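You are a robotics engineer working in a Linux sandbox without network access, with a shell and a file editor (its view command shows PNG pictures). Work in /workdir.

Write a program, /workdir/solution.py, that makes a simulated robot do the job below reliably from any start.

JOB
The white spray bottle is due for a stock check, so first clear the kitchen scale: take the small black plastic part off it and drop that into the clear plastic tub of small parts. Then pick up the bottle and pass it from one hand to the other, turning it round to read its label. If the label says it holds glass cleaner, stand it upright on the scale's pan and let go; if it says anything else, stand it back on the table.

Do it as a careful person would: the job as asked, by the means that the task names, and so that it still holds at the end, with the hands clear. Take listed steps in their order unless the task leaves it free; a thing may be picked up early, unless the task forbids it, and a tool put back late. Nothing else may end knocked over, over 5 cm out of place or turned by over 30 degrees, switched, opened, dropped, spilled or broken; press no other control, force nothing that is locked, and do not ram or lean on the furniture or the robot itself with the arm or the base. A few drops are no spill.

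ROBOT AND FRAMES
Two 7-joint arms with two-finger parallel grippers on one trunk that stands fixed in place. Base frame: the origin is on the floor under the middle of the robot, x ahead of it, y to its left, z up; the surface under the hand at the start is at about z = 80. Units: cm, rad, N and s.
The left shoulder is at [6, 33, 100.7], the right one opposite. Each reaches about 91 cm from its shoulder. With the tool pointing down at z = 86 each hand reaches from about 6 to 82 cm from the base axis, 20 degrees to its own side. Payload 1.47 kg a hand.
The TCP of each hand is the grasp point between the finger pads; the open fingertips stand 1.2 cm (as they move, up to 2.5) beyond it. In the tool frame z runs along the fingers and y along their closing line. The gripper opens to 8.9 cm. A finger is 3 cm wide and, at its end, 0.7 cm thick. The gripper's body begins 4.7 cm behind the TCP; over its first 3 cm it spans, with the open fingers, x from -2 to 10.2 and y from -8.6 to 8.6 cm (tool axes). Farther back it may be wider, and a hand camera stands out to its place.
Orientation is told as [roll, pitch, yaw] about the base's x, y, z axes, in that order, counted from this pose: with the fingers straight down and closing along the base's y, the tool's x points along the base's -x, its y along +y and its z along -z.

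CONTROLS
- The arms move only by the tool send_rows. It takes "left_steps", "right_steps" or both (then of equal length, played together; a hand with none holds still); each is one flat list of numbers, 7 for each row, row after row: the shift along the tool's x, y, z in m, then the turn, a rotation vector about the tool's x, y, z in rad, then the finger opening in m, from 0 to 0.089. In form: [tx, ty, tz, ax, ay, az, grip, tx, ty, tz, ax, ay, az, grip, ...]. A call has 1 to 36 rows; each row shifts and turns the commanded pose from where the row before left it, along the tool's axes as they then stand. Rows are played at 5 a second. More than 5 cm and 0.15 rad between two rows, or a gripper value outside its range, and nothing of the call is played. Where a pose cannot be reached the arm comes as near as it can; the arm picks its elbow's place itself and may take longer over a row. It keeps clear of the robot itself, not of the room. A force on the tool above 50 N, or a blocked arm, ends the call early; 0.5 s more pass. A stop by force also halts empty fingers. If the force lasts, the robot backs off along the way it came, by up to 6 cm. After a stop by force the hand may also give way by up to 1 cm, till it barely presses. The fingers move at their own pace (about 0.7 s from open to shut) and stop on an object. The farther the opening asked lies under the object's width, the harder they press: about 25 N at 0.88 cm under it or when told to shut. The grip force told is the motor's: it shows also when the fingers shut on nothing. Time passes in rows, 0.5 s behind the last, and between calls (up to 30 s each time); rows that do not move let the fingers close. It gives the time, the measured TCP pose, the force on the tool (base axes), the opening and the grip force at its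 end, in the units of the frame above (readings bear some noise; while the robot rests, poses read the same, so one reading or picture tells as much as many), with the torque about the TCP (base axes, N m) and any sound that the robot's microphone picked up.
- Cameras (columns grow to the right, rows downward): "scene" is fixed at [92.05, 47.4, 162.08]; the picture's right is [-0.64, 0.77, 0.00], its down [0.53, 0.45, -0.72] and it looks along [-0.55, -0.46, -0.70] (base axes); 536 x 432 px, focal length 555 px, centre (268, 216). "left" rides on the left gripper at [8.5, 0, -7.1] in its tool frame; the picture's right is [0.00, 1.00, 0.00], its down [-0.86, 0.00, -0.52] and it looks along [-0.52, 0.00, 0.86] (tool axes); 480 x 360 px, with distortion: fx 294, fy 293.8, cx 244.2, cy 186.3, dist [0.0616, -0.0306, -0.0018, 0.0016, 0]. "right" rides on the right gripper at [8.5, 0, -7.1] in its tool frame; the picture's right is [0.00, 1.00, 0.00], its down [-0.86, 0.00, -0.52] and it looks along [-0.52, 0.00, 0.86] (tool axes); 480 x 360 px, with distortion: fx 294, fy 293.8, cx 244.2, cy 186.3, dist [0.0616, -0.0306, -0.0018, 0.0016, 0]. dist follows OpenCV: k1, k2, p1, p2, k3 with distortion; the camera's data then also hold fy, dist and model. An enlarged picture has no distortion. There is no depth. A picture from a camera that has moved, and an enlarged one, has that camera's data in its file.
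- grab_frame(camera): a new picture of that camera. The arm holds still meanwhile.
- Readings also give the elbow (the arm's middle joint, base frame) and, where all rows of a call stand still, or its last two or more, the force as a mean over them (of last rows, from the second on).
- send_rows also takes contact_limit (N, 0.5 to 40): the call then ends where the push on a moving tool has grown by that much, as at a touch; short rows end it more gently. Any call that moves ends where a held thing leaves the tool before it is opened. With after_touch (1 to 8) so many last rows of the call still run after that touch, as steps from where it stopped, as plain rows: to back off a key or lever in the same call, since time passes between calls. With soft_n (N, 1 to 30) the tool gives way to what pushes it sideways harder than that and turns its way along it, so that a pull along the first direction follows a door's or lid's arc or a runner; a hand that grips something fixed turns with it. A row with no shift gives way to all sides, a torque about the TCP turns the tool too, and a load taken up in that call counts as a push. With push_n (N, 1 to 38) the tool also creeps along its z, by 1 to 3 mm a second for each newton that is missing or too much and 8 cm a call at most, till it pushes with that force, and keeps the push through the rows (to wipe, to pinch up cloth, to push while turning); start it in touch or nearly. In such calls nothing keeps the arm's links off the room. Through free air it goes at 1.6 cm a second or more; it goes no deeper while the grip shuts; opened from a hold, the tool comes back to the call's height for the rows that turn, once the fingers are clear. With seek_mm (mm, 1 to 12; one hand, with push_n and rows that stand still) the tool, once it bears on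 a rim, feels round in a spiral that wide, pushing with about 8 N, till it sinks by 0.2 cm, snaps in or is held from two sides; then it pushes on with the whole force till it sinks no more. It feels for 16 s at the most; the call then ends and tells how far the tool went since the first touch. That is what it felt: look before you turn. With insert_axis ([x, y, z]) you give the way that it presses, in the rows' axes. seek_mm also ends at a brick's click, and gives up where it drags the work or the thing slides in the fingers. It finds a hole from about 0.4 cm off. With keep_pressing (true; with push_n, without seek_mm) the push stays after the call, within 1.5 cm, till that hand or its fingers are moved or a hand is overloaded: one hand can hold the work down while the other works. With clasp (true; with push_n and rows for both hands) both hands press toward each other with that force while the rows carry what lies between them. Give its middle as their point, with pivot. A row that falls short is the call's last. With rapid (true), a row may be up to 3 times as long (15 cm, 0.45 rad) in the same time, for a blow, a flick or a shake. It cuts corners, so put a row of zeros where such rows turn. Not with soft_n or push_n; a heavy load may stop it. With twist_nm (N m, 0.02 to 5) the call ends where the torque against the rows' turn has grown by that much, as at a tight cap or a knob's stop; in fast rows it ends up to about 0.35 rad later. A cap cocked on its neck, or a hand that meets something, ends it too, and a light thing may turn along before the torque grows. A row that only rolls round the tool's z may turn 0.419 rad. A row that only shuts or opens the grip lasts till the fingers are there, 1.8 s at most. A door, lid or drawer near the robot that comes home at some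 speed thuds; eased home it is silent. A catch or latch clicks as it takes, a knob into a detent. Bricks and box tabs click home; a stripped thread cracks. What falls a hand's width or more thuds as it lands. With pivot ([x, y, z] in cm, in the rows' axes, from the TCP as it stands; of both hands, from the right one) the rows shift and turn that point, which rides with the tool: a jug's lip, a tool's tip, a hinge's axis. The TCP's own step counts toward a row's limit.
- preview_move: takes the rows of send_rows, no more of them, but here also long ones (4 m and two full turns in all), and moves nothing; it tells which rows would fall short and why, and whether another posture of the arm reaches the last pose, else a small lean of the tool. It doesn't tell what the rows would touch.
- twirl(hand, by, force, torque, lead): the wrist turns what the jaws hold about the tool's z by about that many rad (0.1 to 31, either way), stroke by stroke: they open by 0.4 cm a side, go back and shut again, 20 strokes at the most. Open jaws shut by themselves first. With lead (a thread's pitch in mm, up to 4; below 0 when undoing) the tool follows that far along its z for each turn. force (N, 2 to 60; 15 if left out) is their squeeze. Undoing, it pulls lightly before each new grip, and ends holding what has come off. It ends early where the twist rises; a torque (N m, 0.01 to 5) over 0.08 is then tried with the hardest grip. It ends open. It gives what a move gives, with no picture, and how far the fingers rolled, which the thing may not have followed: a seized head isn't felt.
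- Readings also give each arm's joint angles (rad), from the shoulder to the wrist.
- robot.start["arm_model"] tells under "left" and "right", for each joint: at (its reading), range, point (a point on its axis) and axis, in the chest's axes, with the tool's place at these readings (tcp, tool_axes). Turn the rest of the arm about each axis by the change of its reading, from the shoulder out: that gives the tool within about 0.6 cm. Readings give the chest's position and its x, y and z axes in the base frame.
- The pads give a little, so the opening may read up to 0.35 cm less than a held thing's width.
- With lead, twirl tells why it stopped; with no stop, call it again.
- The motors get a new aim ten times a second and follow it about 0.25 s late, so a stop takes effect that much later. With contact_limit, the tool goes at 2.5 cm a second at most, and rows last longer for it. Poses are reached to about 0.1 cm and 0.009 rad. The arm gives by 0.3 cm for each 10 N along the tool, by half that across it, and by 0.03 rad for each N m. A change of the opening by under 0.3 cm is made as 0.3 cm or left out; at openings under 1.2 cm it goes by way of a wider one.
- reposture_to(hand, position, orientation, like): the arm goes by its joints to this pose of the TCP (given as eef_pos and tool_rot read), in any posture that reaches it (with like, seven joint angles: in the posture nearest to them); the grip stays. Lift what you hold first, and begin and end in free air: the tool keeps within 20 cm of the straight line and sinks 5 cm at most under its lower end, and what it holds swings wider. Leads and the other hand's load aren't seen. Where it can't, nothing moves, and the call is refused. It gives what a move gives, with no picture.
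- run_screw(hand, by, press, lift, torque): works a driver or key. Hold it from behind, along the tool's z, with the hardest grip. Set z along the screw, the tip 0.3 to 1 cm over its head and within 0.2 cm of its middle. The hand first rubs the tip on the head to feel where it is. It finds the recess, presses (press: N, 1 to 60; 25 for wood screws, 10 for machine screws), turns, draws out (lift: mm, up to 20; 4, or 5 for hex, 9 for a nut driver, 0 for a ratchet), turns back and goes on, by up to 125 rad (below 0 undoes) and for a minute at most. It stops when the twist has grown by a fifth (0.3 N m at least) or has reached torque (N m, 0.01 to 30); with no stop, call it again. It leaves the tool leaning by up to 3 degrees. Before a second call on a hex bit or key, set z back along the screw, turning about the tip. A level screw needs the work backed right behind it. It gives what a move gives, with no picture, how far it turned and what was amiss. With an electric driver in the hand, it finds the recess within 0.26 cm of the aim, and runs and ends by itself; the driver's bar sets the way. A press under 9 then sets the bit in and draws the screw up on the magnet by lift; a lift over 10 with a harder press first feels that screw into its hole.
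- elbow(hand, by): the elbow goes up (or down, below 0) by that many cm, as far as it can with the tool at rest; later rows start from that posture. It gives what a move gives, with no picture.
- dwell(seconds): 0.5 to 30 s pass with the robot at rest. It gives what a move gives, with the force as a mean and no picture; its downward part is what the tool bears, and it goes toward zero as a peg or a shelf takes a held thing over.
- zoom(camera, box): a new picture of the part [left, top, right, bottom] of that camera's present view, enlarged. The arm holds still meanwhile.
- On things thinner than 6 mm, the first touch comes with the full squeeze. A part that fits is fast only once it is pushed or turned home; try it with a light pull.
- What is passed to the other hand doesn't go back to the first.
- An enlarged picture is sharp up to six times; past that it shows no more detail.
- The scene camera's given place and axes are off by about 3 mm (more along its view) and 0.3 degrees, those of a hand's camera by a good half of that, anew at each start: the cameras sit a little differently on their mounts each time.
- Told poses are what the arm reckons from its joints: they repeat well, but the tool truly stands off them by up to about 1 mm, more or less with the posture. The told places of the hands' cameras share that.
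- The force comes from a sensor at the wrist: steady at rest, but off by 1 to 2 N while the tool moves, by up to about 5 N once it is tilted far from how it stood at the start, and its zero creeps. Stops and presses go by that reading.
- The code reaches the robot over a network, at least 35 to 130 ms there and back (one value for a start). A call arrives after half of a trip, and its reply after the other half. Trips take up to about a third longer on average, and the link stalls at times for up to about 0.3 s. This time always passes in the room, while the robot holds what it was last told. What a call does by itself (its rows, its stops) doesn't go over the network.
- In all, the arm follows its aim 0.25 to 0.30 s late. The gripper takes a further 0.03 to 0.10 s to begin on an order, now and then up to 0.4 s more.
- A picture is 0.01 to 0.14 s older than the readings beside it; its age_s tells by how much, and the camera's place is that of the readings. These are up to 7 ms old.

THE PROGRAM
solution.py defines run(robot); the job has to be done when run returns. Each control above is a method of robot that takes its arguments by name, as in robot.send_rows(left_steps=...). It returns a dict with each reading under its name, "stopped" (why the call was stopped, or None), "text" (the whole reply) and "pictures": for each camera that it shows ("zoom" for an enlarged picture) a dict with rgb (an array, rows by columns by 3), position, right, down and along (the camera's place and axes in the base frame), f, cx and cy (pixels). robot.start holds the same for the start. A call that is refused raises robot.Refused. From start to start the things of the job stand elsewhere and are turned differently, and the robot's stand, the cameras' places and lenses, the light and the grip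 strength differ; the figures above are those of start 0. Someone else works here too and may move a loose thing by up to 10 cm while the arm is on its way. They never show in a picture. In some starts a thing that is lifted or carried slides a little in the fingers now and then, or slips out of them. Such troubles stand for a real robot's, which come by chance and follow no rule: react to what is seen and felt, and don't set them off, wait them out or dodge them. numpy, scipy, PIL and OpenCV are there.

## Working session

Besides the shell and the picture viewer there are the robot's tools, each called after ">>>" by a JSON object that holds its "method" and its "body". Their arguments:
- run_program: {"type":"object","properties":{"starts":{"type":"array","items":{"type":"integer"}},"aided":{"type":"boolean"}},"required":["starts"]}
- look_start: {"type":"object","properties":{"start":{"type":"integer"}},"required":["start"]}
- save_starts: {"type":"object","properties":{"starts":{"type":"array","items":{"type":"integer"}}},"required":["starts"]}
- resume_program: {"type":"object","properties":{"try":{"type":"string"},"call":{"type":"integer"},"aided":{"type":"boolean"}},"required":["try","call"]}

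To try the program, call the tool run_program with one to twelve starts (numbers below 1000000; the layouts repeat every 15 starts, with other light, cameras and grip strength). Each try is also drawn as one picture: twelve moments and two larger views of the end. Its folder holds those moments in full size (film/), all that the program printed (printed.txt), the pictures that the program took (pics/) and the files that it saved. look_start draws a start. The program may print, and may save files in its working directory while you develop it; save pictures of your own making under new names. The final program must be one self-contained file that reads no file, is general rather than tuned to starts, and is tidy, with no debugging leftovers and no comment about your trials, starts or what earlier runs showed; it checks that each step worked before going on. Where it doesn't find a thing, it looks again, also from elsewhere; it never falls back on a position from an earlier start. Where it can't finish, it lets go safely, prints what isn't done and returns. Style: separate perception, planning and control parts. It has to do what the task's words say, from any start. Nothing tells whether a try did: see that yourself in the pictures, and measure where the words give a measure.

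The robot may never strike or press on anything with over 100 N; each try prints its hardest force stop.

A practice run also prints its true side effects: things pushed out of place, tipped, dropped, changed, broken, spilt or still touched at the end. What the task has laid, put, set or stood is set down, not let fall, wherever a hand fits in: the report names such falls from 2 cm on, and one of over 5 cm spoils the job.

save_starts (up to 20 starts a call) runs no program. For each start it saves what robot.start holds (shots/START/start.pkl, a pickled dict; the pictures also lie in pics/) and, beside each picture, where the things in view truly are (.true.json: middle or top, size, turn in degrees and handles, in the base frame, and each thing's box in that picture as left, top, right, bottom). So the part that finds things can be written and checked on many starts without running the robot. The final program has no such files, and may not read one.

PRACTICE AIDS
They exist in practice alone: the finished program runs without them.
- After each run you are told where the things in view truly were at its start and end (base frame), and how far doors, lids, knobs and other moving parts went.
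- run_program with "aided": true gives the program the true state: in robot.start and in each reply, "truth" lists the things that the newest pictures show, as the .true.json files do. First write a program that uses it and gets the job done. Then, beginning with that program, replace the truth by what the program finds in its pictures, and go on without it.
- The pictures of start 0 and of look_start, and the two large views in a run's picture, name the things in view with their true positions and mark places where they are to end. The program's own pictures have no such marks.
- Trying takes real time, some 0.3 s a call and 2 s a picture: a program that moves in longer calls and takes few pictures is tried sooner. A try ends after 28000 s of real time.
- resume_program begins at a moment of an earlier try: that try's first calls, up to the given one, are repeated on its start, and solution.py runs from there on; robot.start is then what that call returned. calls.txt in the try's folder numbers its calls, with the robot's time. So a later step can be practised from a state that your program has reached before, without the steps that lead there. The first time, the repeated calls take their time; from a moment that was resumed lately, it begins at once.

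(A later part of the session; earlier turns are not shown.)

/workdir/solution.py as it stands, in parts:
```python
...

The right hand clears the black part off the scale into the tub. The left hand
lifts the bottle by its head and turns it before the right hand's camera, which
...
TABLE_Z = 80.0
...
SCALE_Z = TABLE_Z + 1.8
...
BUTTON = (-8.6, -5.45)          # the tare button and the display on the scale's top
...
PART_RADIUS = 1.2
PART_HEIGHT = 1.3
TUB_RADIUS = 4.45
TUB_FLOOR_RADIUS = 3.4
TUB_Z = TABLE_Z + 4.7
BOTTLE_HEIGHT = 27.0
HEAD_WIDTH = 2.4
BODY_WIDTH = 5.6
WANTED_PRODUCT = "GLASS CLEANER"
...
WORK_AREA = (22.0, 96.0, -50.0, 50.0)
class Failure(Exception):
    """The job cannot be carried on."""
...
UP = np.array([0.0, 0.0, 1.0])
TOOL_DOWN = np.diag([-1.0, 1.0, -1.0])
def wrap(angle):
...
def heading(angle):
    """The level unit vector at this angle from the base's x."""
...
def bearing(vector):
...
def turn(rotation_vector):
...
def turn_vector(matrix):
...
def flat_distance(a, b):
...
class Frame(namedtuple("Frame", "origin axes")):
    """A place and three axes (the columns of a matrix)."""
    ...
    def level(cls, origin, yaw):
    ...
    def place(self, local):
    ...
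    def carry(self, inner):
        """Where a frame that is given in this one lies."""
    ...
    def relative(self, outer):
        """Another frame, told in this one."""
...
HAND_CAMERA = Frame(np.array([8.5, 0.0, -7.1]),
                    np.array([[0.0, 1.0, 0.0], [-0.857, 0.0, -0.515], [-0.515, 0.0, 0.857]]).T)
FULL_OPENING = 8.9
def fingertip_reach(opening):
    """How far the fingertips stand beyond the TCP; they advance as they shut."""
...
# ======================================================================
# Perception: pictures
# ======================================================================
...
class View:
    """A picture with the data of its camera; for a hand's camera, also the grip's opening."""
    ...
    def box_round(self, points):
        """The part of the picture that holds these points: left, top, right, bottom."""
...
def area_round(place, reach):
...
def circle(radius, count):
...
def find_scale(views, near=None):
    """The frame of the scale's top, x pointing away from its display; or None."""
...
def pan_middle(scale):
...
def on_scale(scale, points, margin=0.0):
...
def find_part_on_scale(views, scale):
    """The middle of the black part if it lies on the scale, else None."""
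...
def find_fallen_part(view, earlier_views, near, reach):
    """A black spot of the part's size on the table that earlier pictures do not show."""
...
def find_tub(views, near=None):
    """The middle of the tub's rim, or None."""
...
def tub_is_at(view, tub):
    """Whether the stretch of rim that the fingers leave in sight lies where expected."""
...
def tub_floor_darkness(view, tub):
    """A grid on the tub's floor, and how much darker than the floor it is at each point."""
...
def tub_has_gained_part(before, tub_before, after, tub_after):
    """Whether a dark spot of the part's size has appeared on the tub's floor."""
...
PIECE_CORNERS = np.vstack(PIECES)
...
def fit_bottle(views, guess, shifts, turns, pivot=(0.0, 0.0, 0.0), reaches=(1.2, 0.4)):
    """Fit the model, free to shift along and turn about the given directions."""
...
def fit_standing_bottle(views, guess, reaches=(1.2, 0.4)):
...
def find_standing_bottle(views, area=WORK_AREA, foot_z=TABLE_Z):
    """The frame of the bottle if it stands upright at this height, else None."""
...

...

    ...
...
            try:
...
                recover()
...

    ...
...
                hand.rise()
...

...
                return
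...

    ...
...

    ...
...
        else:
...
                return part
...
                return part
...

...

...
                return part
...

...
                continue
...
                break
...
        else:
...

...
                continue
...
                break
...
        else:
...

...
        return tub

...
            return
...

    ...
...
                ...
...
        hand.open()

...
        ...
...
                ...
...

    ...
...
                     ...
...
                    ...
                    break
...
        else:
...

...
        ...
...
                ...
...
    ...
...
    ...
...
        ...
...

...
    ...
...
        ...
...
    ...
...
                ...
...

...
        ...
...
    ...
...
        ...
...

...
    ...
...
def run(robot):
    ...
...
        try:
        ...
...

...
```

```bash
cd /workdir/src; cat > d_label.py <<'E'

def read_label(view, bottle):
    return ["GLASS CLEANER"]


def label_corners(bottle, side):
    return bottle.place([(x, side * 2.4, z) for x in (-5.2, 5.2) for z in (2.5, 10.0)])

E
cat > e_plan.py <<'E'

# ======================================================================
# Planning
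# ======================================================================

class Pose(namedtuple("Pose", "place azimuth lean")):
    """A pose of the tool. With no lean the fingers point down and the camera is on the
    azimuth's side; lean swings the fingers toward the azimuth. The azimuth is not
    wrapped, so that it tells which way round the wrist has turned."""

    @classmethod
    def of(cls, frame, near_azimuth):
        azimuth = near_azimuth + wrap(bearing(frame.axes[:, 1]) + np.pi / 2 - near_azimuth)
        fingers = frame.axes[:, 2]
        return cls(frame.origin, azimuth, np.arctan2(fingers @ heading(azimuth), -fingers[2]))

    @property
    def frame(self):
        out = heading(self.azimuth)
        x = out * np.cos(self.lean) + UP * np.sin(self.lean)
        z = out * np.sin(self.lean) - UP * np.cos(self.lean)
        return Frame(np.asarray(self.place, float), np.column_stack([x, np.cross(z, x), z]))

    def shifted(self, shift):
        return self._replace(place=self.place + np.asarray(shift, float))

    def drawn_back(self, distance):
        return self.shifted(-distance * self.frame.axes[:, 2])

    def at_height(self, z):
        return self._replace(place=at_height(self.place, z))

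    def toward(self, other, share):
        return Pose(*(a + (b - a) * share for a, b in zip(self, other)))

    def steps_to(self, other, step, turn_step):
        """How many steps of this length or turn the way to another pose takes."""
        swing = np.hypot(other.azimuth - self.azimuth, other.lean - self.lean)
        return max(np.linalg.norm(other.place - self.place) / step, swing / turn_step)


def camera_pose(eye, azimuth, lean):
    """The tool's pose that puts its camera at this place."""
    pose = Pose(np.zeros(3), azimuth, lean)
    return pose.shifted(eye - pose.frame.place(HAND_CAMERA.origin))


HAND_BALLS = np.array([   # x, y, z in the tool's frame, and radius
    (0, -3.5, 0, 2.2), (0, 3.5, 0, 2.2), (0, -5.8, -5.5, 2.8), (0, 5.8, -5.5, 2.8),
    (0, -2, -9, 4.5), (0, 2, -9, 4.5), (8.5, 0, -7.8, 2.3), (-5, 0, -9, 2.8),
    (0, 0, -15, 4.5), (0, 0, -20, 4.8), (0, 0, -25, 5.2)])
LINK_RADIUS = 5.5


class ArmModel:
    """The kinematics of one arm, to try ways out before they are moved."""

    def __init__(self, start, side):
        model = start["arm_model"][side]
        chest = Frame(np.array(start["chest position"], float), np.array(start["chest axes"], float).T)
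        self.rest, self.limits = np.array(model["at"]), np.array(model["range"])
        self.points = chest.place(model["point"])
        axes = np.array(model["axis"]) @ chest.axes.T
        self.axes = axes / np.linalg.norm(axes, axis=1, keepdims=True)
        self.tool = chest.carry(Frame(np.array(model["tcp"]), np.array(model["tool_axes"]).T))
        self.shoulder = self.points[0]

    def forward(self, joints):
        """The tool's frame, and a point and the axis of each joint."""
        moved = Frame(np.zeros(3), np.eye(3))
        points, axes = [], []
        for point, axis, change in zip(self.points, self.axes, joints - self.rest):
            points.append(moved.place(point))
            axes.append(moved.axes @ axis)
            rotation = turn(axis * change)
            moved = moved.carry(Frame(point - rotation @ point, rotation))
        return moved.carry(self.tool), np.array(points), np.array(axes)

    def solve(self, joints, goal):
        """Joint angles near the given ones that bring the tool to the goal, or None."""
        for _ in range(30):
            tool, points, axes = self.forward(joints)
            error = np.r_[(goal.origin - tool.origin) / 30, turn_vector(goal.axes @ tool.axes.T)]
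            if np.linalg.norm(error) < 0.004:
                return joints
            jacobian = np.vstack([np.cross(axes, tool.origin - points).T / 30, axes.T])
            change = jacobian.T @ np.linalg.solve(jacobian @ jacobian.T + 0.002 * np.eye(6), error)
            joints = np.clip(joints + change * min(1.0, 0.3 / np.abs(change).max()), *self.limits.T)
        return None

    def balls(self, joints):
        """Balls that hold the hand and the forearm: their middles and radii."""
        tool, points, _ = self.forward(joints)
        forearm = np.linspace(points[3], points[5], 7)
        return (np.vstack([tool.place(HAND_BALLS[:, :3]), forearm]),
                np.r_[HAND_BALLS[:, 3], np.full(len(forearm), LINK_RADIUS)])

    def clearance(self, joints, way, obstacle):
        """The least gap to the obstacle's points along a way of poses; None if out of reach."""
        gap = np.inf
        for first, second in zip(way, way[1:]):
            count = int(first.steps_to(second, 4.0, 0.25)) + 1
            for k in range(1, count + 1):
                joints = self.solve(joints, first.toward(second, k / count).frame)
                if joints is None:
                    return None
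                if obstacle is not None:
                    middles, radii = self.balls(joints)
                    gaps = np.linalg.norm(middles[:, None] - obstacle, axis=-1).min(axis=1) - radii
                    gap = min(gap, gaps.min())
            if abs(joints[-1]) > self.limits[-1, 1] - 0.15:
                return None
        return gap

    def choose(self, joints, start, ways, bottle=None):
        """The first way that is in reach and well clear of the bottle, else the clearest."""
        obstacle = None if bottle is None else bottle.place(PIECE_CORNERS)
        best, widest = None, 0.0
        for way in ways:
            gap = self.clearance(joints, [start, *way], obstacle)
            if gap is not None and gap > widest:
                best, widest = way, gap
            if widest > 3.5:
                break
        return best


def turns_near(azimuth, period, near):
    """Azimuths a whole number of periods from the given one, the nearest first."""
    first = azimuth + period * np.round((near - azimuth) / period)
    return sorted((first + k * period for k in range(-2, 3)), key=lambda a: abs(a - near))


# The black part's way from the scale into the tub.

PART_OPENING = 5.5
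PART_RELEASE_OPENING = 3.5
TIP_CLEARANCE = 0.3
CARRY_Z = TUB_Z + 4.2


def part_grips(part, scale, outward):
    """Ways to the part, each a pose to look from and the grip; none comes over the tare button."""
    tcp_z = part[2] - PART_HEIGHT / 2 + TIP_CLEARANCE + fingertip_reach(2 * PART_RADIUS)
    button = scale.place((*BUTTON, 0.0))
    for swing in (0.0, 0.4, -0.4, 0.8, -0.8, 1.2, 1.6):
        grip = Pose(at_height(part, tcp_z), outward + swing, 0.0)
        x, y, _ = np.abs(grip.frame.local(button))
        if x > 2.8 or y > PART_OPENING / 2 + 2.2:
            yield [grip.shifted(UP * 8.0), grip]


def tub_approaches(tub, shoulder):
    """Ways to the tub with the least lean first: a pose to look from, and two beyond the
    tub's middle that prove that all of the tub is in reach."""
    outward = bearing(tub - shoulder)
    for lean in np.arange(0.1, 1.15, 0.1):
        for swing in (0.0, 0.3, 0.6, -0.3):
            over = Pose(at_height(tub, CARRY_Z), outward + swing, lean)
            beyond = over.shifted(heading(outward) * 2.0)
            look = over.shifted(UP * 1.0 - heading(over.azimuth) * (9.0 - 5.0 * lean))
            yield [look, beyond, beyond.at_height(TUB_Z)]


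def fingers_fit_in_tub(pose, tub):
    tip, half = fingertip_reach(PART_RELEASE_OPENING), PART_RELEASE_OPENING / 2
    edges = pose.frame.place([(sx * 1.5, sy * (half + 0.7 + 0.15 * back), tip - back)
                              for sx in (-1, 1) for sy in (-1, 1) for back in np.arange(0, 6, 0.5)])
    low = edges[edges[:, 2] < TUB_Z + 0.4]
    wall = np.interp(low[:, 2], (TABLE_Z, TUB_Z), (TUB_FLOOR_RADIUS, TUB_RADIUS - 0.4))
    return bool(np.all(np.linalg.norm(low[:, :2] - tub[:2], axis=1) < wall))


def release_pose(tub, floor_grid, floor_darkness, azimuth, lean):
    """Where to let the part go: low in the tub, over a free patch of its floor."""
    options = []
    for offset in np.vstack([np.zeros(3), circle(0.7, 8), circle(1.3, 12)]):
        distances = np.linalg.norm(floor_grid.points[..., :2] - (tub + offset)[:2], axis=-1)
        crowding = np.average(floor_darkness, weights=np.exp(-(distances / 1.5) ** 2))
        for height in np.arange(2.1, 6.5, 0.3):
            tip = Pose(at_height(tub + offset, TABLE_Z + height), azimuth, lean)
            pose = tip.drawn_back(fingertip_reach(2 * PART_RADIUS) - 0.3)
            if fingers_fit_in_tub(pose, tub):
                options.append((crowding + 0.03 * height, pose))
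                break
    return min(options, key=lambda option: option[0])[1]


# The bottle's way.

HEAD_GRIP_Z = 24.9          # heights of the two grips above the bottle's foot
BODY_GRIP_Z = 8.5
BODY_GRIP_SHORT = 1.3       # the TCP stops this far short of the bottle's axis
BODY_GRIP_LEAN = 1.4
LIFT = 3.5
APPROACH = np.pi / 2        # the taking hand comes from the right
SAFE_Z = TABLE_Z + BOTTLE_HEIGHT + 9.0


def handover_spot(scale):
    """The bottle's foot at the handover: over the bare table to the left of the scale."""
    x = np.clip(scale.origin[0] - 3.0, 42.0, 52.0)
    return np.array([x, scale.origin[1] + 24.0, TABLE_Z + LIFT])


def reading_pose(spot, distance=26.0):
    """The taking hand held level, its camera looking at all of the bottle."""
    return camera_pose(spot - heading(APPROACH) * distance + UP * 24.0, APPROACH, np.pi / 2)


def watching_pose(target):
    """The giving hand out of the way, its camera on the bottle's face around the target."""
    return camera_pose(at_height(target - heading(-0.2) * 28.0, SAFE_Z + 4.0), np.pi - 0.2, -0.3)


def head_grip(bottle, azimuth):
    return Pose(bottle.place(UP * HEAD_GRIP_Z), azimuth, 0.0)


def body_grip(bottle, near_azimuth):
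    """The grip across the body's thickness, from the side away from the trigger."""
    local = Pose(np.array([-BODY_GRIP_SHORT, 0.0, BODY_GRIP_Z]), 0.0, BODY_GRIP_LEAN)
    return Pose.of(bottle.carry(local.frame), near_azimuth)


def carrying_pose(in_hand, foot, azimuth):
    """The tool's pose at which a bottle, held as in_hand, is upright with its foot at this place."""
    neck = in_hand.axes[:, 2]
    pose = Pose(np.zeros(3), azimuth, np.arctan2(neck[0], -neck[2]))
    return pose.shifted(foot - pose.frame.place(in_hand.origin))

E
cat > f_ctrl.py <<'E'

# ======================================================================
# Control
# ======================================================================

class Setback(Exception):
    """A step went otherwise than planned and has to be begun again."""


class Slipped(Setback):
    """What a hand held has left it."""


Pace = namedtuple("Pace", "step turn")      # the most that one row shifts and turns
BRISK, STEADY, SLOW = Pace(4.0, 0.13), Pace(2.2, 0.13), Pace(1.0, 0.06)
ROWS_PER_CALL = 36


class Link:
    """The robot with its latest readings, and its cameras."""

    def __init__(self, robot):
        self.robot = robot
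        self.readings = dict(robot.start)

    def call(self, control, **arguments):
        try:
            reply = getattr(self.robot, control)(**arguments)
        except self.robot.Refused as refusal:
            raise Failure(f"{control} was refused: {refusal}") from refusal
        self.readings.update(reply)
        return reply

    def view(self, picture, camera):
        return View(picture, None if camera == "scene" else self.readings[f"{camera}_grip_width"])

    def look(self, camera):
        return self.view(self.call("grab_frame", camera=camera)["pictures"][camera], camera)

    def look_closer(self, camera, present, points):
        """An enlarged picture of these points; present is the camera's present view."""
        left, top, right, bottom = box = present.box_round(points)
        if min(right - left, bottom - top) < 12:
            return present
        return self.view(self.call("zoom", camera=camera, box=box)["pictures"]["zoom"], camera)


class Hand:
    """One arm with its gripper."""

    def __init__(self, link, side):
        self.link, self.side = link, side
        self.model = ArmModel(link.robot.start, side)
        self.azimuth = np.pi
        self.opening = FULL_OPENING
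        self.held_width = None

    def read(self, name):
        return self.link.readings[f"{self.side}_{name}"]

    @property
    def frame(self):
        axes = Rotation.from_euler("xyz", self.read("tool_rot")).as_matrix() @ TOOL_DOWN
        return Frame(np.array(self.read("eef_pos"), float), axes)

    @property
    def pose(self):
        return Pose.of(self.frame, self.azimuth)

    def look(self):
        return self.link.look(self.side)

    def choose(self, ways, bottle=None, what="the next pose"):
        way = self.model.choose(np.array(self.read("joint angles")), self.pose, ways, bottle)
        if way is None:
            raise Failure(f"the {self.side} hand has no clear way to {what}")
        return way

    def send(self, rows, **options):
        """Play rows; gives why they were stopped, or None."""
        steps = [float(value) for row in rows for value in row]
        stopped = self.link.call("send_rows", **{f"{self.side}_steps": steps}, **options)["stopped"]
        if self.held_width is not None and self.read("grip_width") < 0.4 * self.held_width:
            self.held_width = None
            raise Slipped(f"it slipped out of the {self.side} hand")
        return stopped

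    def row(self, shift=(0, 0, 0), swing=(0, 0, 0)):
        return [*(np.asarray(shift) / 100), *swing, min(self.opening / 100, 0.089)]

    def travel(self, way, pace, **options):
        """Go through the poses, easing in and out of each; gives why it was stopped, or None."""
        poses, last = [], self.pose
        for goal in way:
            count = int(np.ceil(last.steps_to(goal, *pace)))
            shares = np.cumsum([0.5] + [1.0] * max(count - 1, 0) + [0.5])
            poses += [last.toward(goal, share / shares[-1]) for share in shares]
            last = goal
        frames = [self.frame] + [pose.frame for pose in poses]
        rows = [self.row(step.origin, turn_vector(step.axes))
                for step in (a.relative(b) for a, b in zip(frames, frames[1:]))]
        for first in range(0, len(rows), ROWS_PER_CALL):
            try:
                stopped = self.send(rows[first:first + ROWS_PER_CALL], **options)
            finally:
                self.follow_azimuth(poses[first:first + ROWS_PER_CALL])
            if stopped:
                return stopped
        return None

    def follow_azimuth(self, poses):
        """Keep count of the wrist's turns, from the planned pose nearest to where the tool got."""
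        here = self.frame
        self.azimuth = min(reversed(poses), key=lambda pose: pose_error(here, pose)).azimuth

    def move(self, *way, pace=BRISK):
        """Move through free air, and check that the tool got there."""
        stopped = self.travel(way, pace)
        if not stopped and 0.35 < pose_error(self.frame, way[-1]) < 4.0:
            stopped = self.travel(way[-1:], pace)
        if stopped or pose_error(self.frame, way[-1]) > 1.2:
            raise Setback(f"the {self.side} hand did not get through: {stopped or 'it fell short'}")

    def feel_toward(self, goal, force=4.0):
        """Move slowly until the goal or a touch; gives whether it touched."""
        return bool(self.travel([goal], SLOW, contact_limit=force))

    def open(self, opening=FULL_OPENING):
        self.held_width, self.opening = None, opening
        self.send([self.row()] * 2)

    def grip(self, least, most):
        """Shut the fingers, and check that they hold something of this width."""
        self.opening = 0.0
        self.send([self.row()] * 2)
        width = self.read("grip_width")
        if not least <= width <= most:
            raise Setback(f"the {self.side} hand shut on {width:.1f} cm, not on what it was to take")
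        self.held_width = width

    def rise(self, z=SAFE_Z):
        if self.pose.place[2] < z - 0.5:
            self.move(self.pose.at_height(z))


def pose_error(frame, pose):
    """The distance between a frame and a pose, a tenth of a rad counting as 1.5 cm."""
    step = frame.relative(pose.frame)
    return float(np.linalg.norm(step.origin) + 15.0 * np.linalg.norm(turn_vector(step.axes)))

E
cat > g_job.py <<'E'

# ======================================================================
# The job
# ======================================================================

TRIES = 5

SURVEY_POSES = [    # of the left and of the right hand
    (Pose(np.array([32.0, 24.0, 124.0]), np.pi, 0.0), Pose(np.array([48.0, -22.0, 118.0]), 0.4, 0.5)),
    (Pose(np.array([42.0, 34.0, 124.0]), np.pi, -0.2), Pose(np.array([62.0, -10.0, 118.0]), 0.5, 0.7)),
    (Pose(np.array([30.0, 12.0, 128.0]), np.pi, 0.2), Pose(np.array([46.0, -32.0, 118.0]), 1.0, 0.9))]


class StockCheck:
    def __init__(self, robot):
        self.link = Link(robot)
        self.left, self.right = Hand(self.link, "left"), Hand(self.link, "right")
        self.scene = self.link.view(robot.start["pictures"]["scene"], "scene")
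        self.scale = self.tub = self.bottle = None
        self.first_views = []       # the table before anything was done on it
        self.lost_at = None         # where the part was last known, if not on the scale
        self.bottle_home = None
        self.holder = None          # the hand that has the bottle, and the bottle in its frame
        self.in_hand = None
        self.label_lines = []
        self.still_to_do = ["put the black part into the tub", "pass the bottle over and read its label",
                            "stand the bottle down"]

    def run(self):
        self.survey()
        self.persist(self.clear_scale, self.free_right_hand)
        self.report("The black part is in the tub.")
        self.persist(self.inspect_and_pass_bottle, self.free_hands)
        self.report(f"The bottle is passed over. Its label reads: {' / '.join(self.label_lines)}")
        self.persist(self.stand_bottle, self.free_hands)
        self.report(f"The bottle stands on the {'scale' if self.is_wanted_product() else 'table'}.")

    def report(self, message):
        self.still_to_do.pop(0)
        print(message)

    def persist(self, step, recover):
        for _ in range(TRIES):
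            try:
                return step()
            except Setback as setback:
                print(f"Trying again: {setback}.")
                recover()
        raise Failure(f"it went wrong {TRIES} times")

    # ---- Looking round

    def look_round(self):
        """Pictures of all three cameras, from one set of viewpoints after another."""
        for left_pose, right_pose in SURVEY_POSES:
            for hand in (self.left, self.right):
                hand.rise()
            self.left.move(left_pose)
            self.right.move(right_pose)
            self.scene = self.link.look("scene")
            yield [self.scene, self.left.look(), self.right.look()]

    def survey(self):
        for views in self.look_round():
            self.first_views += views
            self.scale = self.scale or find_scale(views)
            self.bottle = self.bottle or find_standing_bottle(views)
            if self.tub is None:
                self.tub = find_tub(views)
            if self.scale and self.bottle and self.tub is not None:
                return
        things = (("scale", self.scale), ("bottle", self.bottle), ("tub", self.tub))
        raise Failure("could not find the " + " and the ".join(n for n, found in things if found is None))

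    def scene_close_up(self, bottle):
        margin = np.array(list(itertools.product((-4.0, 4.0), repeat=3)))
        return self.link.look_closer("scene", self.scene, bottle.place(PIECE_CORNERS[::4])[:, None] + margin)

    def update_standing_bottle(self):
        """Check with the fixed camera and the idle hand's that the bottle stands where it did."""
        views = [self.link.look("scene"), self.left.look()]
        self.bottle = find_standing_bottle(views, area_round(self.bottle.origin, 14.0)) or self.bottle

    # ---- The black part

    def clear_scale(self):
        part = self.locate_part()
        if part is not None:
            self.pick_part(part)
            self.drop_part_in_tub()

    def locate_part(self):
        """Where the part lies; None if it has fallen into the tub."""
        if self.lost_at is not None:
            part = self.look_for_fallen_part()
            if part is not None:
                return None if flat_distance(part, self.tub) < TUB_RADIUS else part
        else:
            part = find_part_on_scale(self.first_views[-3:], self.scale)
            if part is not None:
                return part
        for views in self.look_round():
            self.scale = find_scale(views, self.scale) or self.scale
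            part = find_part_on_scale(views, self.scale)
            if part is None:
                part = find_fallen_part(views[-1], self.first_views, self.scale.origin, 35.0)
            if part is not None:
                return part
        raise Failure("could not find the black part")

    def look_for_fallen_part(self):
        over = at_height(self.lost_at, TABLE_Z + 27.0)
        outward = bearing(over - self.right.model.shoulder)
        ways = ([camera_pose(over - heading(outward) * short, outward + swing, lean)]
                for short in (0.0, 6.0, 12.0) for lean in (0.55, 0.8) for swing in (0.0, 0.5))
        self.right.move(*self.right.choose(ways, self.bottle, "where the part fell"))
        return self.part_in(self.right.look(), self.lost_at, 20.0)

    def part_in(self, view, near, reach):
        """The part in one picture, be it on the scale or beside it."""
        if on_scale(self.scale, near, margin=reach):
            self.scale = find_scale([view], self.scale) or self.scale
            part = find_part_on_scale([view], self.scale)
            if part is not None:
                return part
        return find_fallen_part(view, self.first_views, near, reach)

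    def pick_part(self, part):
        hand = self.right
        hand.open(PART_OPENING)
        for _ in range(TRIES):
            outward = bearing(part - hand.model.shoulder)
            above, grip = hand.choose(part_grips(part, self.scale, outward), self.bottle, "the black part")
            hand.move(above)
            self.lost_at = part
            part = self.part_in(hand.look(), part, 13.0)
            if part is None:
                raise Setback("the black part is not where it was")
            if flat_distance(part, grip.place) > 2.0:
                continue
            grip = grip._replace(place=at_height(part, grip.place[2]))
            hand.move(grip.shifted(UP * 3.0), pace=STEADY)
            touched = hand.feel_toward(grip)
            seen = self.part_in(hand.look(), part, 13.0)
            if not touched and seen is not None and flat_distance(seen, part) < 0.8:
                break
            print("The black part is not between the fingers; looking again.")
            hand.move(hand.pose.at_height(above.place[2]), pace=STEADY)
            part = part if seen is None else seen
        else:
            raise Setback("the black part keeps moving")
        hand.grip(0.8, 3.3)
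        hand.move(hand.pose.at_height(CARRY_Z), pace=STEADY)

    def drop_part_in_tub(self):
        hand = self.right
        self.update_standing_bottle()
        for _ in range(TRIES):
            look = hand.choose(tub_approaches(self.tub, hand.model.shoulder), self.bottle, "the tub")[0]
            hand.move(look, pace=STEADY)
            before, expected = hand.look(), self.tub
            self.tub = self.locate_tub(before)
            if flat_distance(self.tub, expected) > 2.0:
                continue
            release = release_pose(self.tub, *tub_floor_darkness(before, self.tub), look.azimuth, look.lean)
            over = release.at_height(CARRY_Z)
            hand.move(over, pace=STEADY)
            hand.feel_toward(release, force=3.0)
            if tub_is_at(hand.look(), self.tub):
                break
            print("The tub is not under the fingers; looking again.")
            hand.move(over, pace=STEADY)
        else:
            raise Failure("the tub does not stay in place")
        self.lost_at = self.tub
        hand.open(PART_RELEASE_OPENING)
        hand.move(over, look, pace=STEADY)
        after, was = hand.look(), self.tub
        self.tub = self.locate_tub(after)
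        if not tub_has_gained_part(before, was, after, self.tub):
            raise Setback("the black part does not show in the tub")

    def locate_tub(self, view):
        tub = find_tub([view], self.tub)
        if tub is None:
            tub = find_tub([view, self.link.look("scene"), self.left.look()])
        if tub is None:
            raise Failure("could not find the tub again")
        return tub

    def free_right_hand(self):
        """After a setback with the part: note where it was lost, and get clear with open fingers."""
        hand = self.right
        if hand.held_width is not None:
            return
        if hand.opening == 0.0:
            self.lost_at = hand.pose.place
        hand.rise(CARRY_Z + 2.0)
        hand.open(PART_OPENING)

    # ---- The bottle

    def inspect_and_pass_bottle(self):
        spot = handover_spot(self.scale)
        if self.holder is None:
            self.ready_right_hand(spot)
            self.lift_bottle(self.left)
        self.turn_and_read(spot)
        self.pass_bottle(spot)

    def ready_right_hand(self, spot):
        hand = self.right
        ways = ([Pose(ready.place + (0.0, 0.0, rise), 0.8, 0.6), ready]
                for ready in (reading_pose(spot, distance) for distance in (34.0, 42.0))
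                for rise in (0.0, 8.0, 16.0))
        hand.move(*hand.choose(ways, self.bottle, "its place for the handover"))
        hand.open()

    def locate_bottle(self, hand):
        """The standing bottle, from this hand's camera and the fixed one, else from further looks."""
        self.scene = self.link.look("scene")
        bottle = self.standing_bottle_in([self.scene, hand.look()], area_round(self.bottle.origin, 16.0))
        if bottle is not None:
            return bottle
        for views in self.look_round():
            bottle = self.standing_bottle_in(views, WORK_AREA)
            if bottle is not None:
                return bottle
        raise Failure("could not find the bottle standing")

    def standing_bottle_in(self, views, area):
        bottle = find_standing_bottle(views, area)
        if bottle is not None and not on_scale(self.scale, bottle.origin):
            return bottle
        return find_standing_bottle(views, area_round(self.scale.origin, 12.0), SCALE_Z)

    def lift_bottle(self, hand):
        """Take the bottle by its head from above and lift it off."""
        self.bottle = self.locate_bottle(hand)
        for _ in range(TRIES):
            grips = (head_grip(self.bottle, azimuth)
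                     for azimuth in turns_near(self.bottle.yaw, np.pi, hand.pose.azimuth))
            above, grip = hand.choose(([g.shifted(UP * 10.0), g] for g in grips), what="the bottle's head")
            hand.rise(above.place[2])
            hand.move(above)
            if self.bottle_stays(hand, 1.5):
                grip = head_grip(self.bottle, turns_near(self.bottle.yaw, np.pi, grip.azimuth)[0])
                hand.move(grip.shifted(UP * 5.0), pace=STEADY)
                touched = hand.feel_toward(grip)
                if self.bottle_stays(hand, 0.8) and not touched:
                    break
                print("The bottle's head is not between the fingers; looking again.")
                hand.move(hand.pose.at_height(above.place[2]), pace=STEADY)
        else:
            raise Setback("the bottle keeps moving")
        hand.grip(HEAD_WIDTH - 0.6, HEAD_WIDTH + 1.1)
        if self.bottle_home is None:
            self.bottle_home = self.bottle.origin
        self.holder = hand
        self.in_hand = hand.frame.relative(self.bottle)
        hand.move(hand.pose.shifted(UP * LIFT), pace=SLOW)

    def bottle_stays(self, hand, tolerance):
        """Measure the standing bottle anew; gives whether it is where it was."""
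        was, view = self.bottle, hand.look()
        fit = fit_standing_bottle([view], was)
        if fit.trusted:
            self.bottle = fit.frame
        else:
            views = [view, self.link.look("scene")]
            self.bottle = self.standing_bottle_in(views, area_round(was.origin, 16.0))
            if self.bottle is None:
                self.bottle = was
                raise Setback("the bottle is not where it was")
        return flat_distance(self.bottle.origin, was.origin) < tolerance and \
            abs(wrap(self.bottle.yaw - was.yaw)) < 0.2 * tolerance

    def held_bottle(self):
        return self.holder.frame.carry(self.in_hand)

    def measure_held_bottle(self, views):
        """Find how far the bottle has slid and swung between the pads."""
        tool = self.holder.frame
        fit = fit_bottle(views, self.held_bottle(), tool.axes[:, ::2].T, tool.axes[:, 1],
                         pivot=self.in_hand.local(np.zeros(3)), reaches=(1.6, 0.8, 0.4))
        if fit.trusted:
            self.in_hand = tool.relative(fit.frame)
        return fit.trusted

    def turn_bottle(self, spot, yaw, period):
        """Bring the held bottle upright over the spot, its nozzle at this yaw or a period from it."""
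        hand = self.holder
        azimuth = hand.pose.azimuth + wrap(yaw - self.held_bottle().yaw)
        ways = ([carrying_pose(self.in_hand, spot, a)] for a in turns_near(azimuth, period, hand.pose.azimuth))
        hand.move(*hand.choose(ways, what="turn the bottle"), pace=STEADY)

    def turn_and_read(self, spot):
        """Show both faces of the bottle to the right hand's camera."""
        self.turn_bottle(spot, APPROACH + np.pi / 2, np.pi)
        self.right.move(reading_pose(spot))
        self.read_face(self.right)
        self.turn_bottle(spot, self.held_bottle().yaw + np.pi, 2 * np.pi)
        self.read_face(self.right)

    def read_face(self, reader):
        view = reader.look()
        self.measure_held_bottle([view])
        bottle = self.held_bottle()
        side = np.sign(bottle.local(view.camera.origin)[1])
        close_up = self.link.look_closer(reader.side, view, label_corners(bottle, side))
        self.label_lines += [line for line in read_label(close_up, bottle) if line not in self.label_lines]

    def is_wanted_product(self):
        return any(WANTED_PRODUCT in line for line in self.label_lines)

    def pass_bottle(self, spot):
        giver, taker = self.left, self.right
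        self.turn_bottle(spot, APPROACH, 2 * np.pi)
        self.measure_held_bottle([taker.look(), giver.look(), self.scene_close_up(self.held_bottle())])
        grip = body_grip(self.held_bottle(), APPROACH)
        taker.move(grip.drawn_back(12.0), grip.drawn_back(6.0), pace=STEADY)
        if taker.feel_toward(grip, force=3.0) and pose_error(taker.frame, grip) > 1.0:
            raise Setback("the taking hand met the bottle too early")
        taker.grip(BODY_WIDTH - 0.9, BODY_WIDTH + 0.6)
        self.in_hand = taker.frame.relative(self.held_bottle())
        self.holder = taker
        giver.open(6.0)
        giver.move(giver.pose.drawn_back(9.0), pace=STEADY)

    def stand_bottle(self):
        hand = self.right
        if self.holder is None:
            self.lift_bottle(hand)
        goal = pan_middle(self.scale) if self.is_wanted_product() else self.bottle_home
        self.left.move(watching_pose((goal + self.held_bottle().origin) / 2))
        self.left.open()
        for _ in range(TRIES):
            views = [self.left.look(), self.link.look("scene")]
            self.measure_held_bottle(views)
            if self.is_wanted_product():
                self.scale = find_scale(views, self.scale) or self.scale
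                goal = pan_middle(self.scale)
            bottle = self.held_bottle()
            if flat_distance(bottle.origin, goal) < 1.0 and bottle.tilt < 0.04:
                break
            self.carry_bottle(goal)
        self.set_bottle_down(goal[2])
        self.check_bottle_stands(goal)

    def carry_bottle(self, goal):
        """Bring the held bottle upright to a little above the goal."""
        hand = self.holder
        height = max(goal[2], SCALE_Z) + 2.0
        raised = carrying_pose(self.in_hand, at_height(self.held_bottle().origin, height), hand.pose.azimuth)
        ways = ([raised, carrying_pose(self.in_hand, at_height(goal, height), raised.azimuth + swing)]
                for swing in (0.0, -0.3, 0.3, -0.6))
        hand.move(*hand.choose(ways, what="the bottle's place"), pace=STEADY)

    def set_bottle_down(self, surface_z):
        """Lower the bottle until the surface bears it, let go, and draw the hand away."""
        hand = self.holder
        below = hand.pose.shifted(UP * (surface_z - 1.2 - self.held_bottle().origin[2]))
        if not hand.feel_toward(below):
            raise Setback("the bottle did not touch down")
        self.bottle = Frame.level(at_height(self.held_bottle().origin, surface_z), self.held_bottle().yaw)
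        hand.open()
        self.holder = None
        hand.move(hand.pose.drawn_back(5.0), pace=SLOW)
        hand.move(hand.pose.drawn_back(12.0).shifted(UP * 5.0), pace=STEADY)

    def check_bottle_stands(self, goal):
        views = [self.left.look(), self.right.look(), self.link.look("scene")]
        bottle = find_standing_bottle(views, area_round(goal, 8.0), goal[2])
        if bottle is None or flat_distance(bottle.origin, goal) > 3.0:
            raise Setback("the bottle does not stand where it should")

    def free_hands(self):
        """After a setback with the bottle: empty hands open and draw away."""
        if self.holder is not None and self.holder.held_width is None:
            bottle = self.held_bottle()
            self.bottle = Frame.level(at_height(bottle.origin, TABLE_Z), bottle.yaw)
            self.holder = None
        for hand in (self.right, self.left):
            if hand is not self.holder:
                hand.open()
                hand.move(hand.pose.drawn_back(10.0), pace=STEADY)

    def let_go_safely(self):
        """Put down what is held, where it is, and get the hands clear."""
        if self.holder is not None:
            foot = self.held_bottle().origin
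            self.set_bottle_down(SCALE_Z if on_scale(self.scale, foot) else TABLE_Z)
        elif self.right.held_width is not None:
            self.right.feel_toward(self.right.pose.at_height(TABLE_Z + 2.0))
            self.right.open(PART_OPENING)
            self.right.rise(CARRY_Z + 5.0)


def run(robot):
    job = StockCheck(robot)
    try:
        job.run()
    except (Failure, Setback) as trouble:
        print(f"Stopping: {trouble}. Not done: {'; '.join(job.still_to_do)}.")
        try:
            job.let_go_safely()
        except (Failure, Setback) as more:
            print(f"Could not let go as intended: {more}.")
E
cat > ../dev/harness.py <<'E'


# ---------------- development harness (not part of the final program)
import pickle as _pk, time as _tm, builtins as _bi
_LOG=open('log.txt','w'); _REC=[]
def _log(*a): _bi.print(*a,file=_LOG,flush=True)
def print(*a): _bi.print(*a); _log('PRINT',*a)
def _fmt(v):
    if isinstance(v,BottleFit): return f'{_fmt(v.frame)} s={v.score:.1f} {v.trusted}'
    if isinstance(v,Frame): return f'{np.round(v.origin,2)} yaw {np.degrees(v.yaw):.1f} tilt {np.degrees(v.tilt):.1f}'
    if isinstance(v,Pose): return f'{np.round(v.place,2)} az {v.azimuth:.2f} lean {v.lean:.2f}'
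    if isinstance(v,np.ndarray): return str(np.round(v,2))
    return str(v)
_DEPTH=[0]; _TRUTH={}
def _spy(name):
    f=globals()[name]
    def g(*a,**k):
        _DEPTH[0]+=1; t=_tm.time()
        try: r=f(*a,**k)
        finally: _DEPTH[0]-=1
        if not _DEPTH[0]:
            _log('  ',name,_fmt(r),f'({_tm.time()-t:.1f}s)')
            def pack(x):
                if isinstance(x,View): return ('view',x._n)
                if isinstance(x,Frame): return ('frame',x.origin,x.axes)
                if isinstance(x,list): return [pack(y) for y in x]
                if isinstance(x,Grid): return None
                return x
            _REC.append((name,[pack(x) for x in a],{q:pack(x) for q,x in k.items()},dict(_TRUTH)))
        return r
    globals()[name]=g
for _n in [n for n in ['find_scale','find_part_on_scale','find_fallen_part','find_tub','tub_is_at','tub_has_gained_part','find_standing_bottle','find_lying_bottle','fit_bottle','read_label','release_pose'] if n in globals()]: _spy(_n)
_PICS=[]; _vi=View.__init__
def _vinit(self,picture,opening=None):
    _vi(self,picture,opening); self._n=len(_PICS); _PICS.append((picture,opening))
View.__init__=_vinit
_call=Link.call; _N=[0]
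def _lcall(self,control,**a):
    r=_call(self,control,**a); _N[0]+=1
    for t in r.get('truth') or []: _TRUTH[t['name']]=t
    if control in('grab_frame','zoom'):
        _log(_N[0],control,a['camera'],'view',len(_PICS),*[f"{t['name'][:6]} {t['centre']} {t['yaw']} {t['tilt']}" for t in r.get('truth') or [] if t['name'] in('swivel housing','spray bottle')])
    else:
        h='left' if 'left_steps' in a or a.get('hand')=='left' else 'right'
        _log(_N[0],control[:4],h[0],'t',r['t'],r[h+'_eef_pos'],'q',np.round(r[h+'_joint angles'],1),'F',r[h+'_force'],'w',r[h+'_grip_width'],r['stopped'] or '',*[f'{k}={v}' for k,v in r.items() if 'sound' in k or 'heard' in k])
    return r
Link.call=_lcall
_run=run
def run(robot):
    try: _run(robot)
    finally: _pk.dump((_PICS,_REC),open('rec.pkl','wb'))
E
cat > ../build.sh <<'E'
#!/bin/bash
cd /workdir; cat src/[a-g]_*.py > solution.py
for f in "$@"; do cat dev/$f.py >> solution.py; done
python3 -m py_compile solution.py && rm -rf __pycache__
E
chmod +x ../build.sh; ../build.sh harness; wc -l ../solution.py
```

```text
1526 ../solution.py
```

>>> {"method": "run_program", "body": {"starts": [2], "aided": true}}

```text
start 2: the program ran to its end; ended at 95 s after 67 calls; force stops 0; side effects: none; picture: runs/009_start2/film.png
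truly, at the start (base frame, cm): swivel housing middle [49.0, -20.9, 82.9], turned -60.0 degrees; plastic tub middle [74.2, 2.3, 82.4], turned -137.0 degrees; spray bottle middle [37.8, 7.9, 93.5], turned -22.0 degrees; kitchen scale pan top [49.8, -15.0, 81.8], turned -90.0 degrees; spray bottle trigger middle [34.4, 9.2, 102.5], turned to -0.0 degrees (shut 0.0, open 20.0); kitchen scale tare button middle [39.4, -20.5, 81.9], slid to -0.0 (shut 0.0, open 0.2); kitchen scale middle [48.0, -15.0, 80.9], turned -90.0 degrees; slotted terminal screw middle [62.7, -32.4, 82.8], turned to 0.0 degrees (shut 0.0, open 340.0); cross-head terminal screw middle [62.3, -35.6, 82.8], turned to 0.0 degrees (shut 0.0, open 340.0); terminal block middle [62.5, -34.0, 81.3], turned -97.0 degrees; radio board middle [63.5, -21.5, 80.9], turned -114.0 degrees; lamp driver board middle [62.5, -11.0, 80.9], turned -71.0 degrees; cleaning brush middle [61.5, -48.0, 81.7], turned -78.0 degrees; sooted glass fuse middle [69.6, -15.8, 80.3], turned -55.0 degrees; stripped cable end middle [73.1, -30.7, 82.0], turned -70.0 degrees; rechargeable battery middle [60.8, 22.6, 82.8], turned -15.0 degrees
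truly, at the end (base frame, cm): swivel housing middle [74.5, 3.2, 81.8], turned -55.0 degrees; plastic tub middle [74.2, 2.3, 82.4], turned -137.0 degrees; spray bottle middle [49.6, -14.6, 95.3], turned -89.0 degrees; kitchen scale pan top [49.8, -15.0, 81.8], turned -90.0 degrees; terminal block middle [62.5, -34.0, 81.3], turned -97.0 degrees; spray bottle trigger middle [49.6, -10.9, 104.3], turned to -0.0 degrees (shut 0.0, open 20.0); kitchen scale tare button middle [39.4, -20.5, 81.9], slid to -0.0 (shut 0.0, open 0.2); kitchen scale middle [48.0, -15.0, 80.9], turned -90.0 degrees; radio board middle [63.5, -21.5, 80.9], turned -114.0 degrees; cleaning brush middle [61.5, -48.0, 81.7], turned -78.0 degrees; lid middle [71.0, -45.0, 84.7], turned -120.0 degrees; stripped cable end middle [73.1, -30.7, 82.0], turned -70.0 degrees; flux jar middle [71.0, -45.0, 82.5], turned -120.0 degrees; cable lug block middle [74.0, -33.0, 81.2], turned -70.0 degrees; lamp driver board middle [62.5, -11.0, 80.9], turned -71.0 degrees; sooted glass fuse middle [69.6, -15.8, 80.3], turned -55.0 degrees
truly, parts that move: spray bottle trigger turns from 0 (shut) to 20 (open) degrees: -0 at the start, -0 to -0 on the way, -0 at the end; kitchen scale tare button slides from 0 (shut) to 2 (open) mm: -0 at the start, -0 to -0 on the way, -0 at the end; slotted terminal screw turns from 0 (shut) to 340 (open) degrees: 0 at the start, 0 to 0 on the way, 0 at the end; cross-head terminal screw turns from 0 (shut) to 340 (open) degrees: 0 at the start, 0 to 0 on the way, 0 at the end; bit case lid turns from 0 (shut) to 150 (open) degrees: -0 at the start, -0 to -0 on the way, -0 at the end
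The black part is in the tub.
The bottle is passed over. Its label reads: GLASS CLEANER
The bottle stands on the scale.
```

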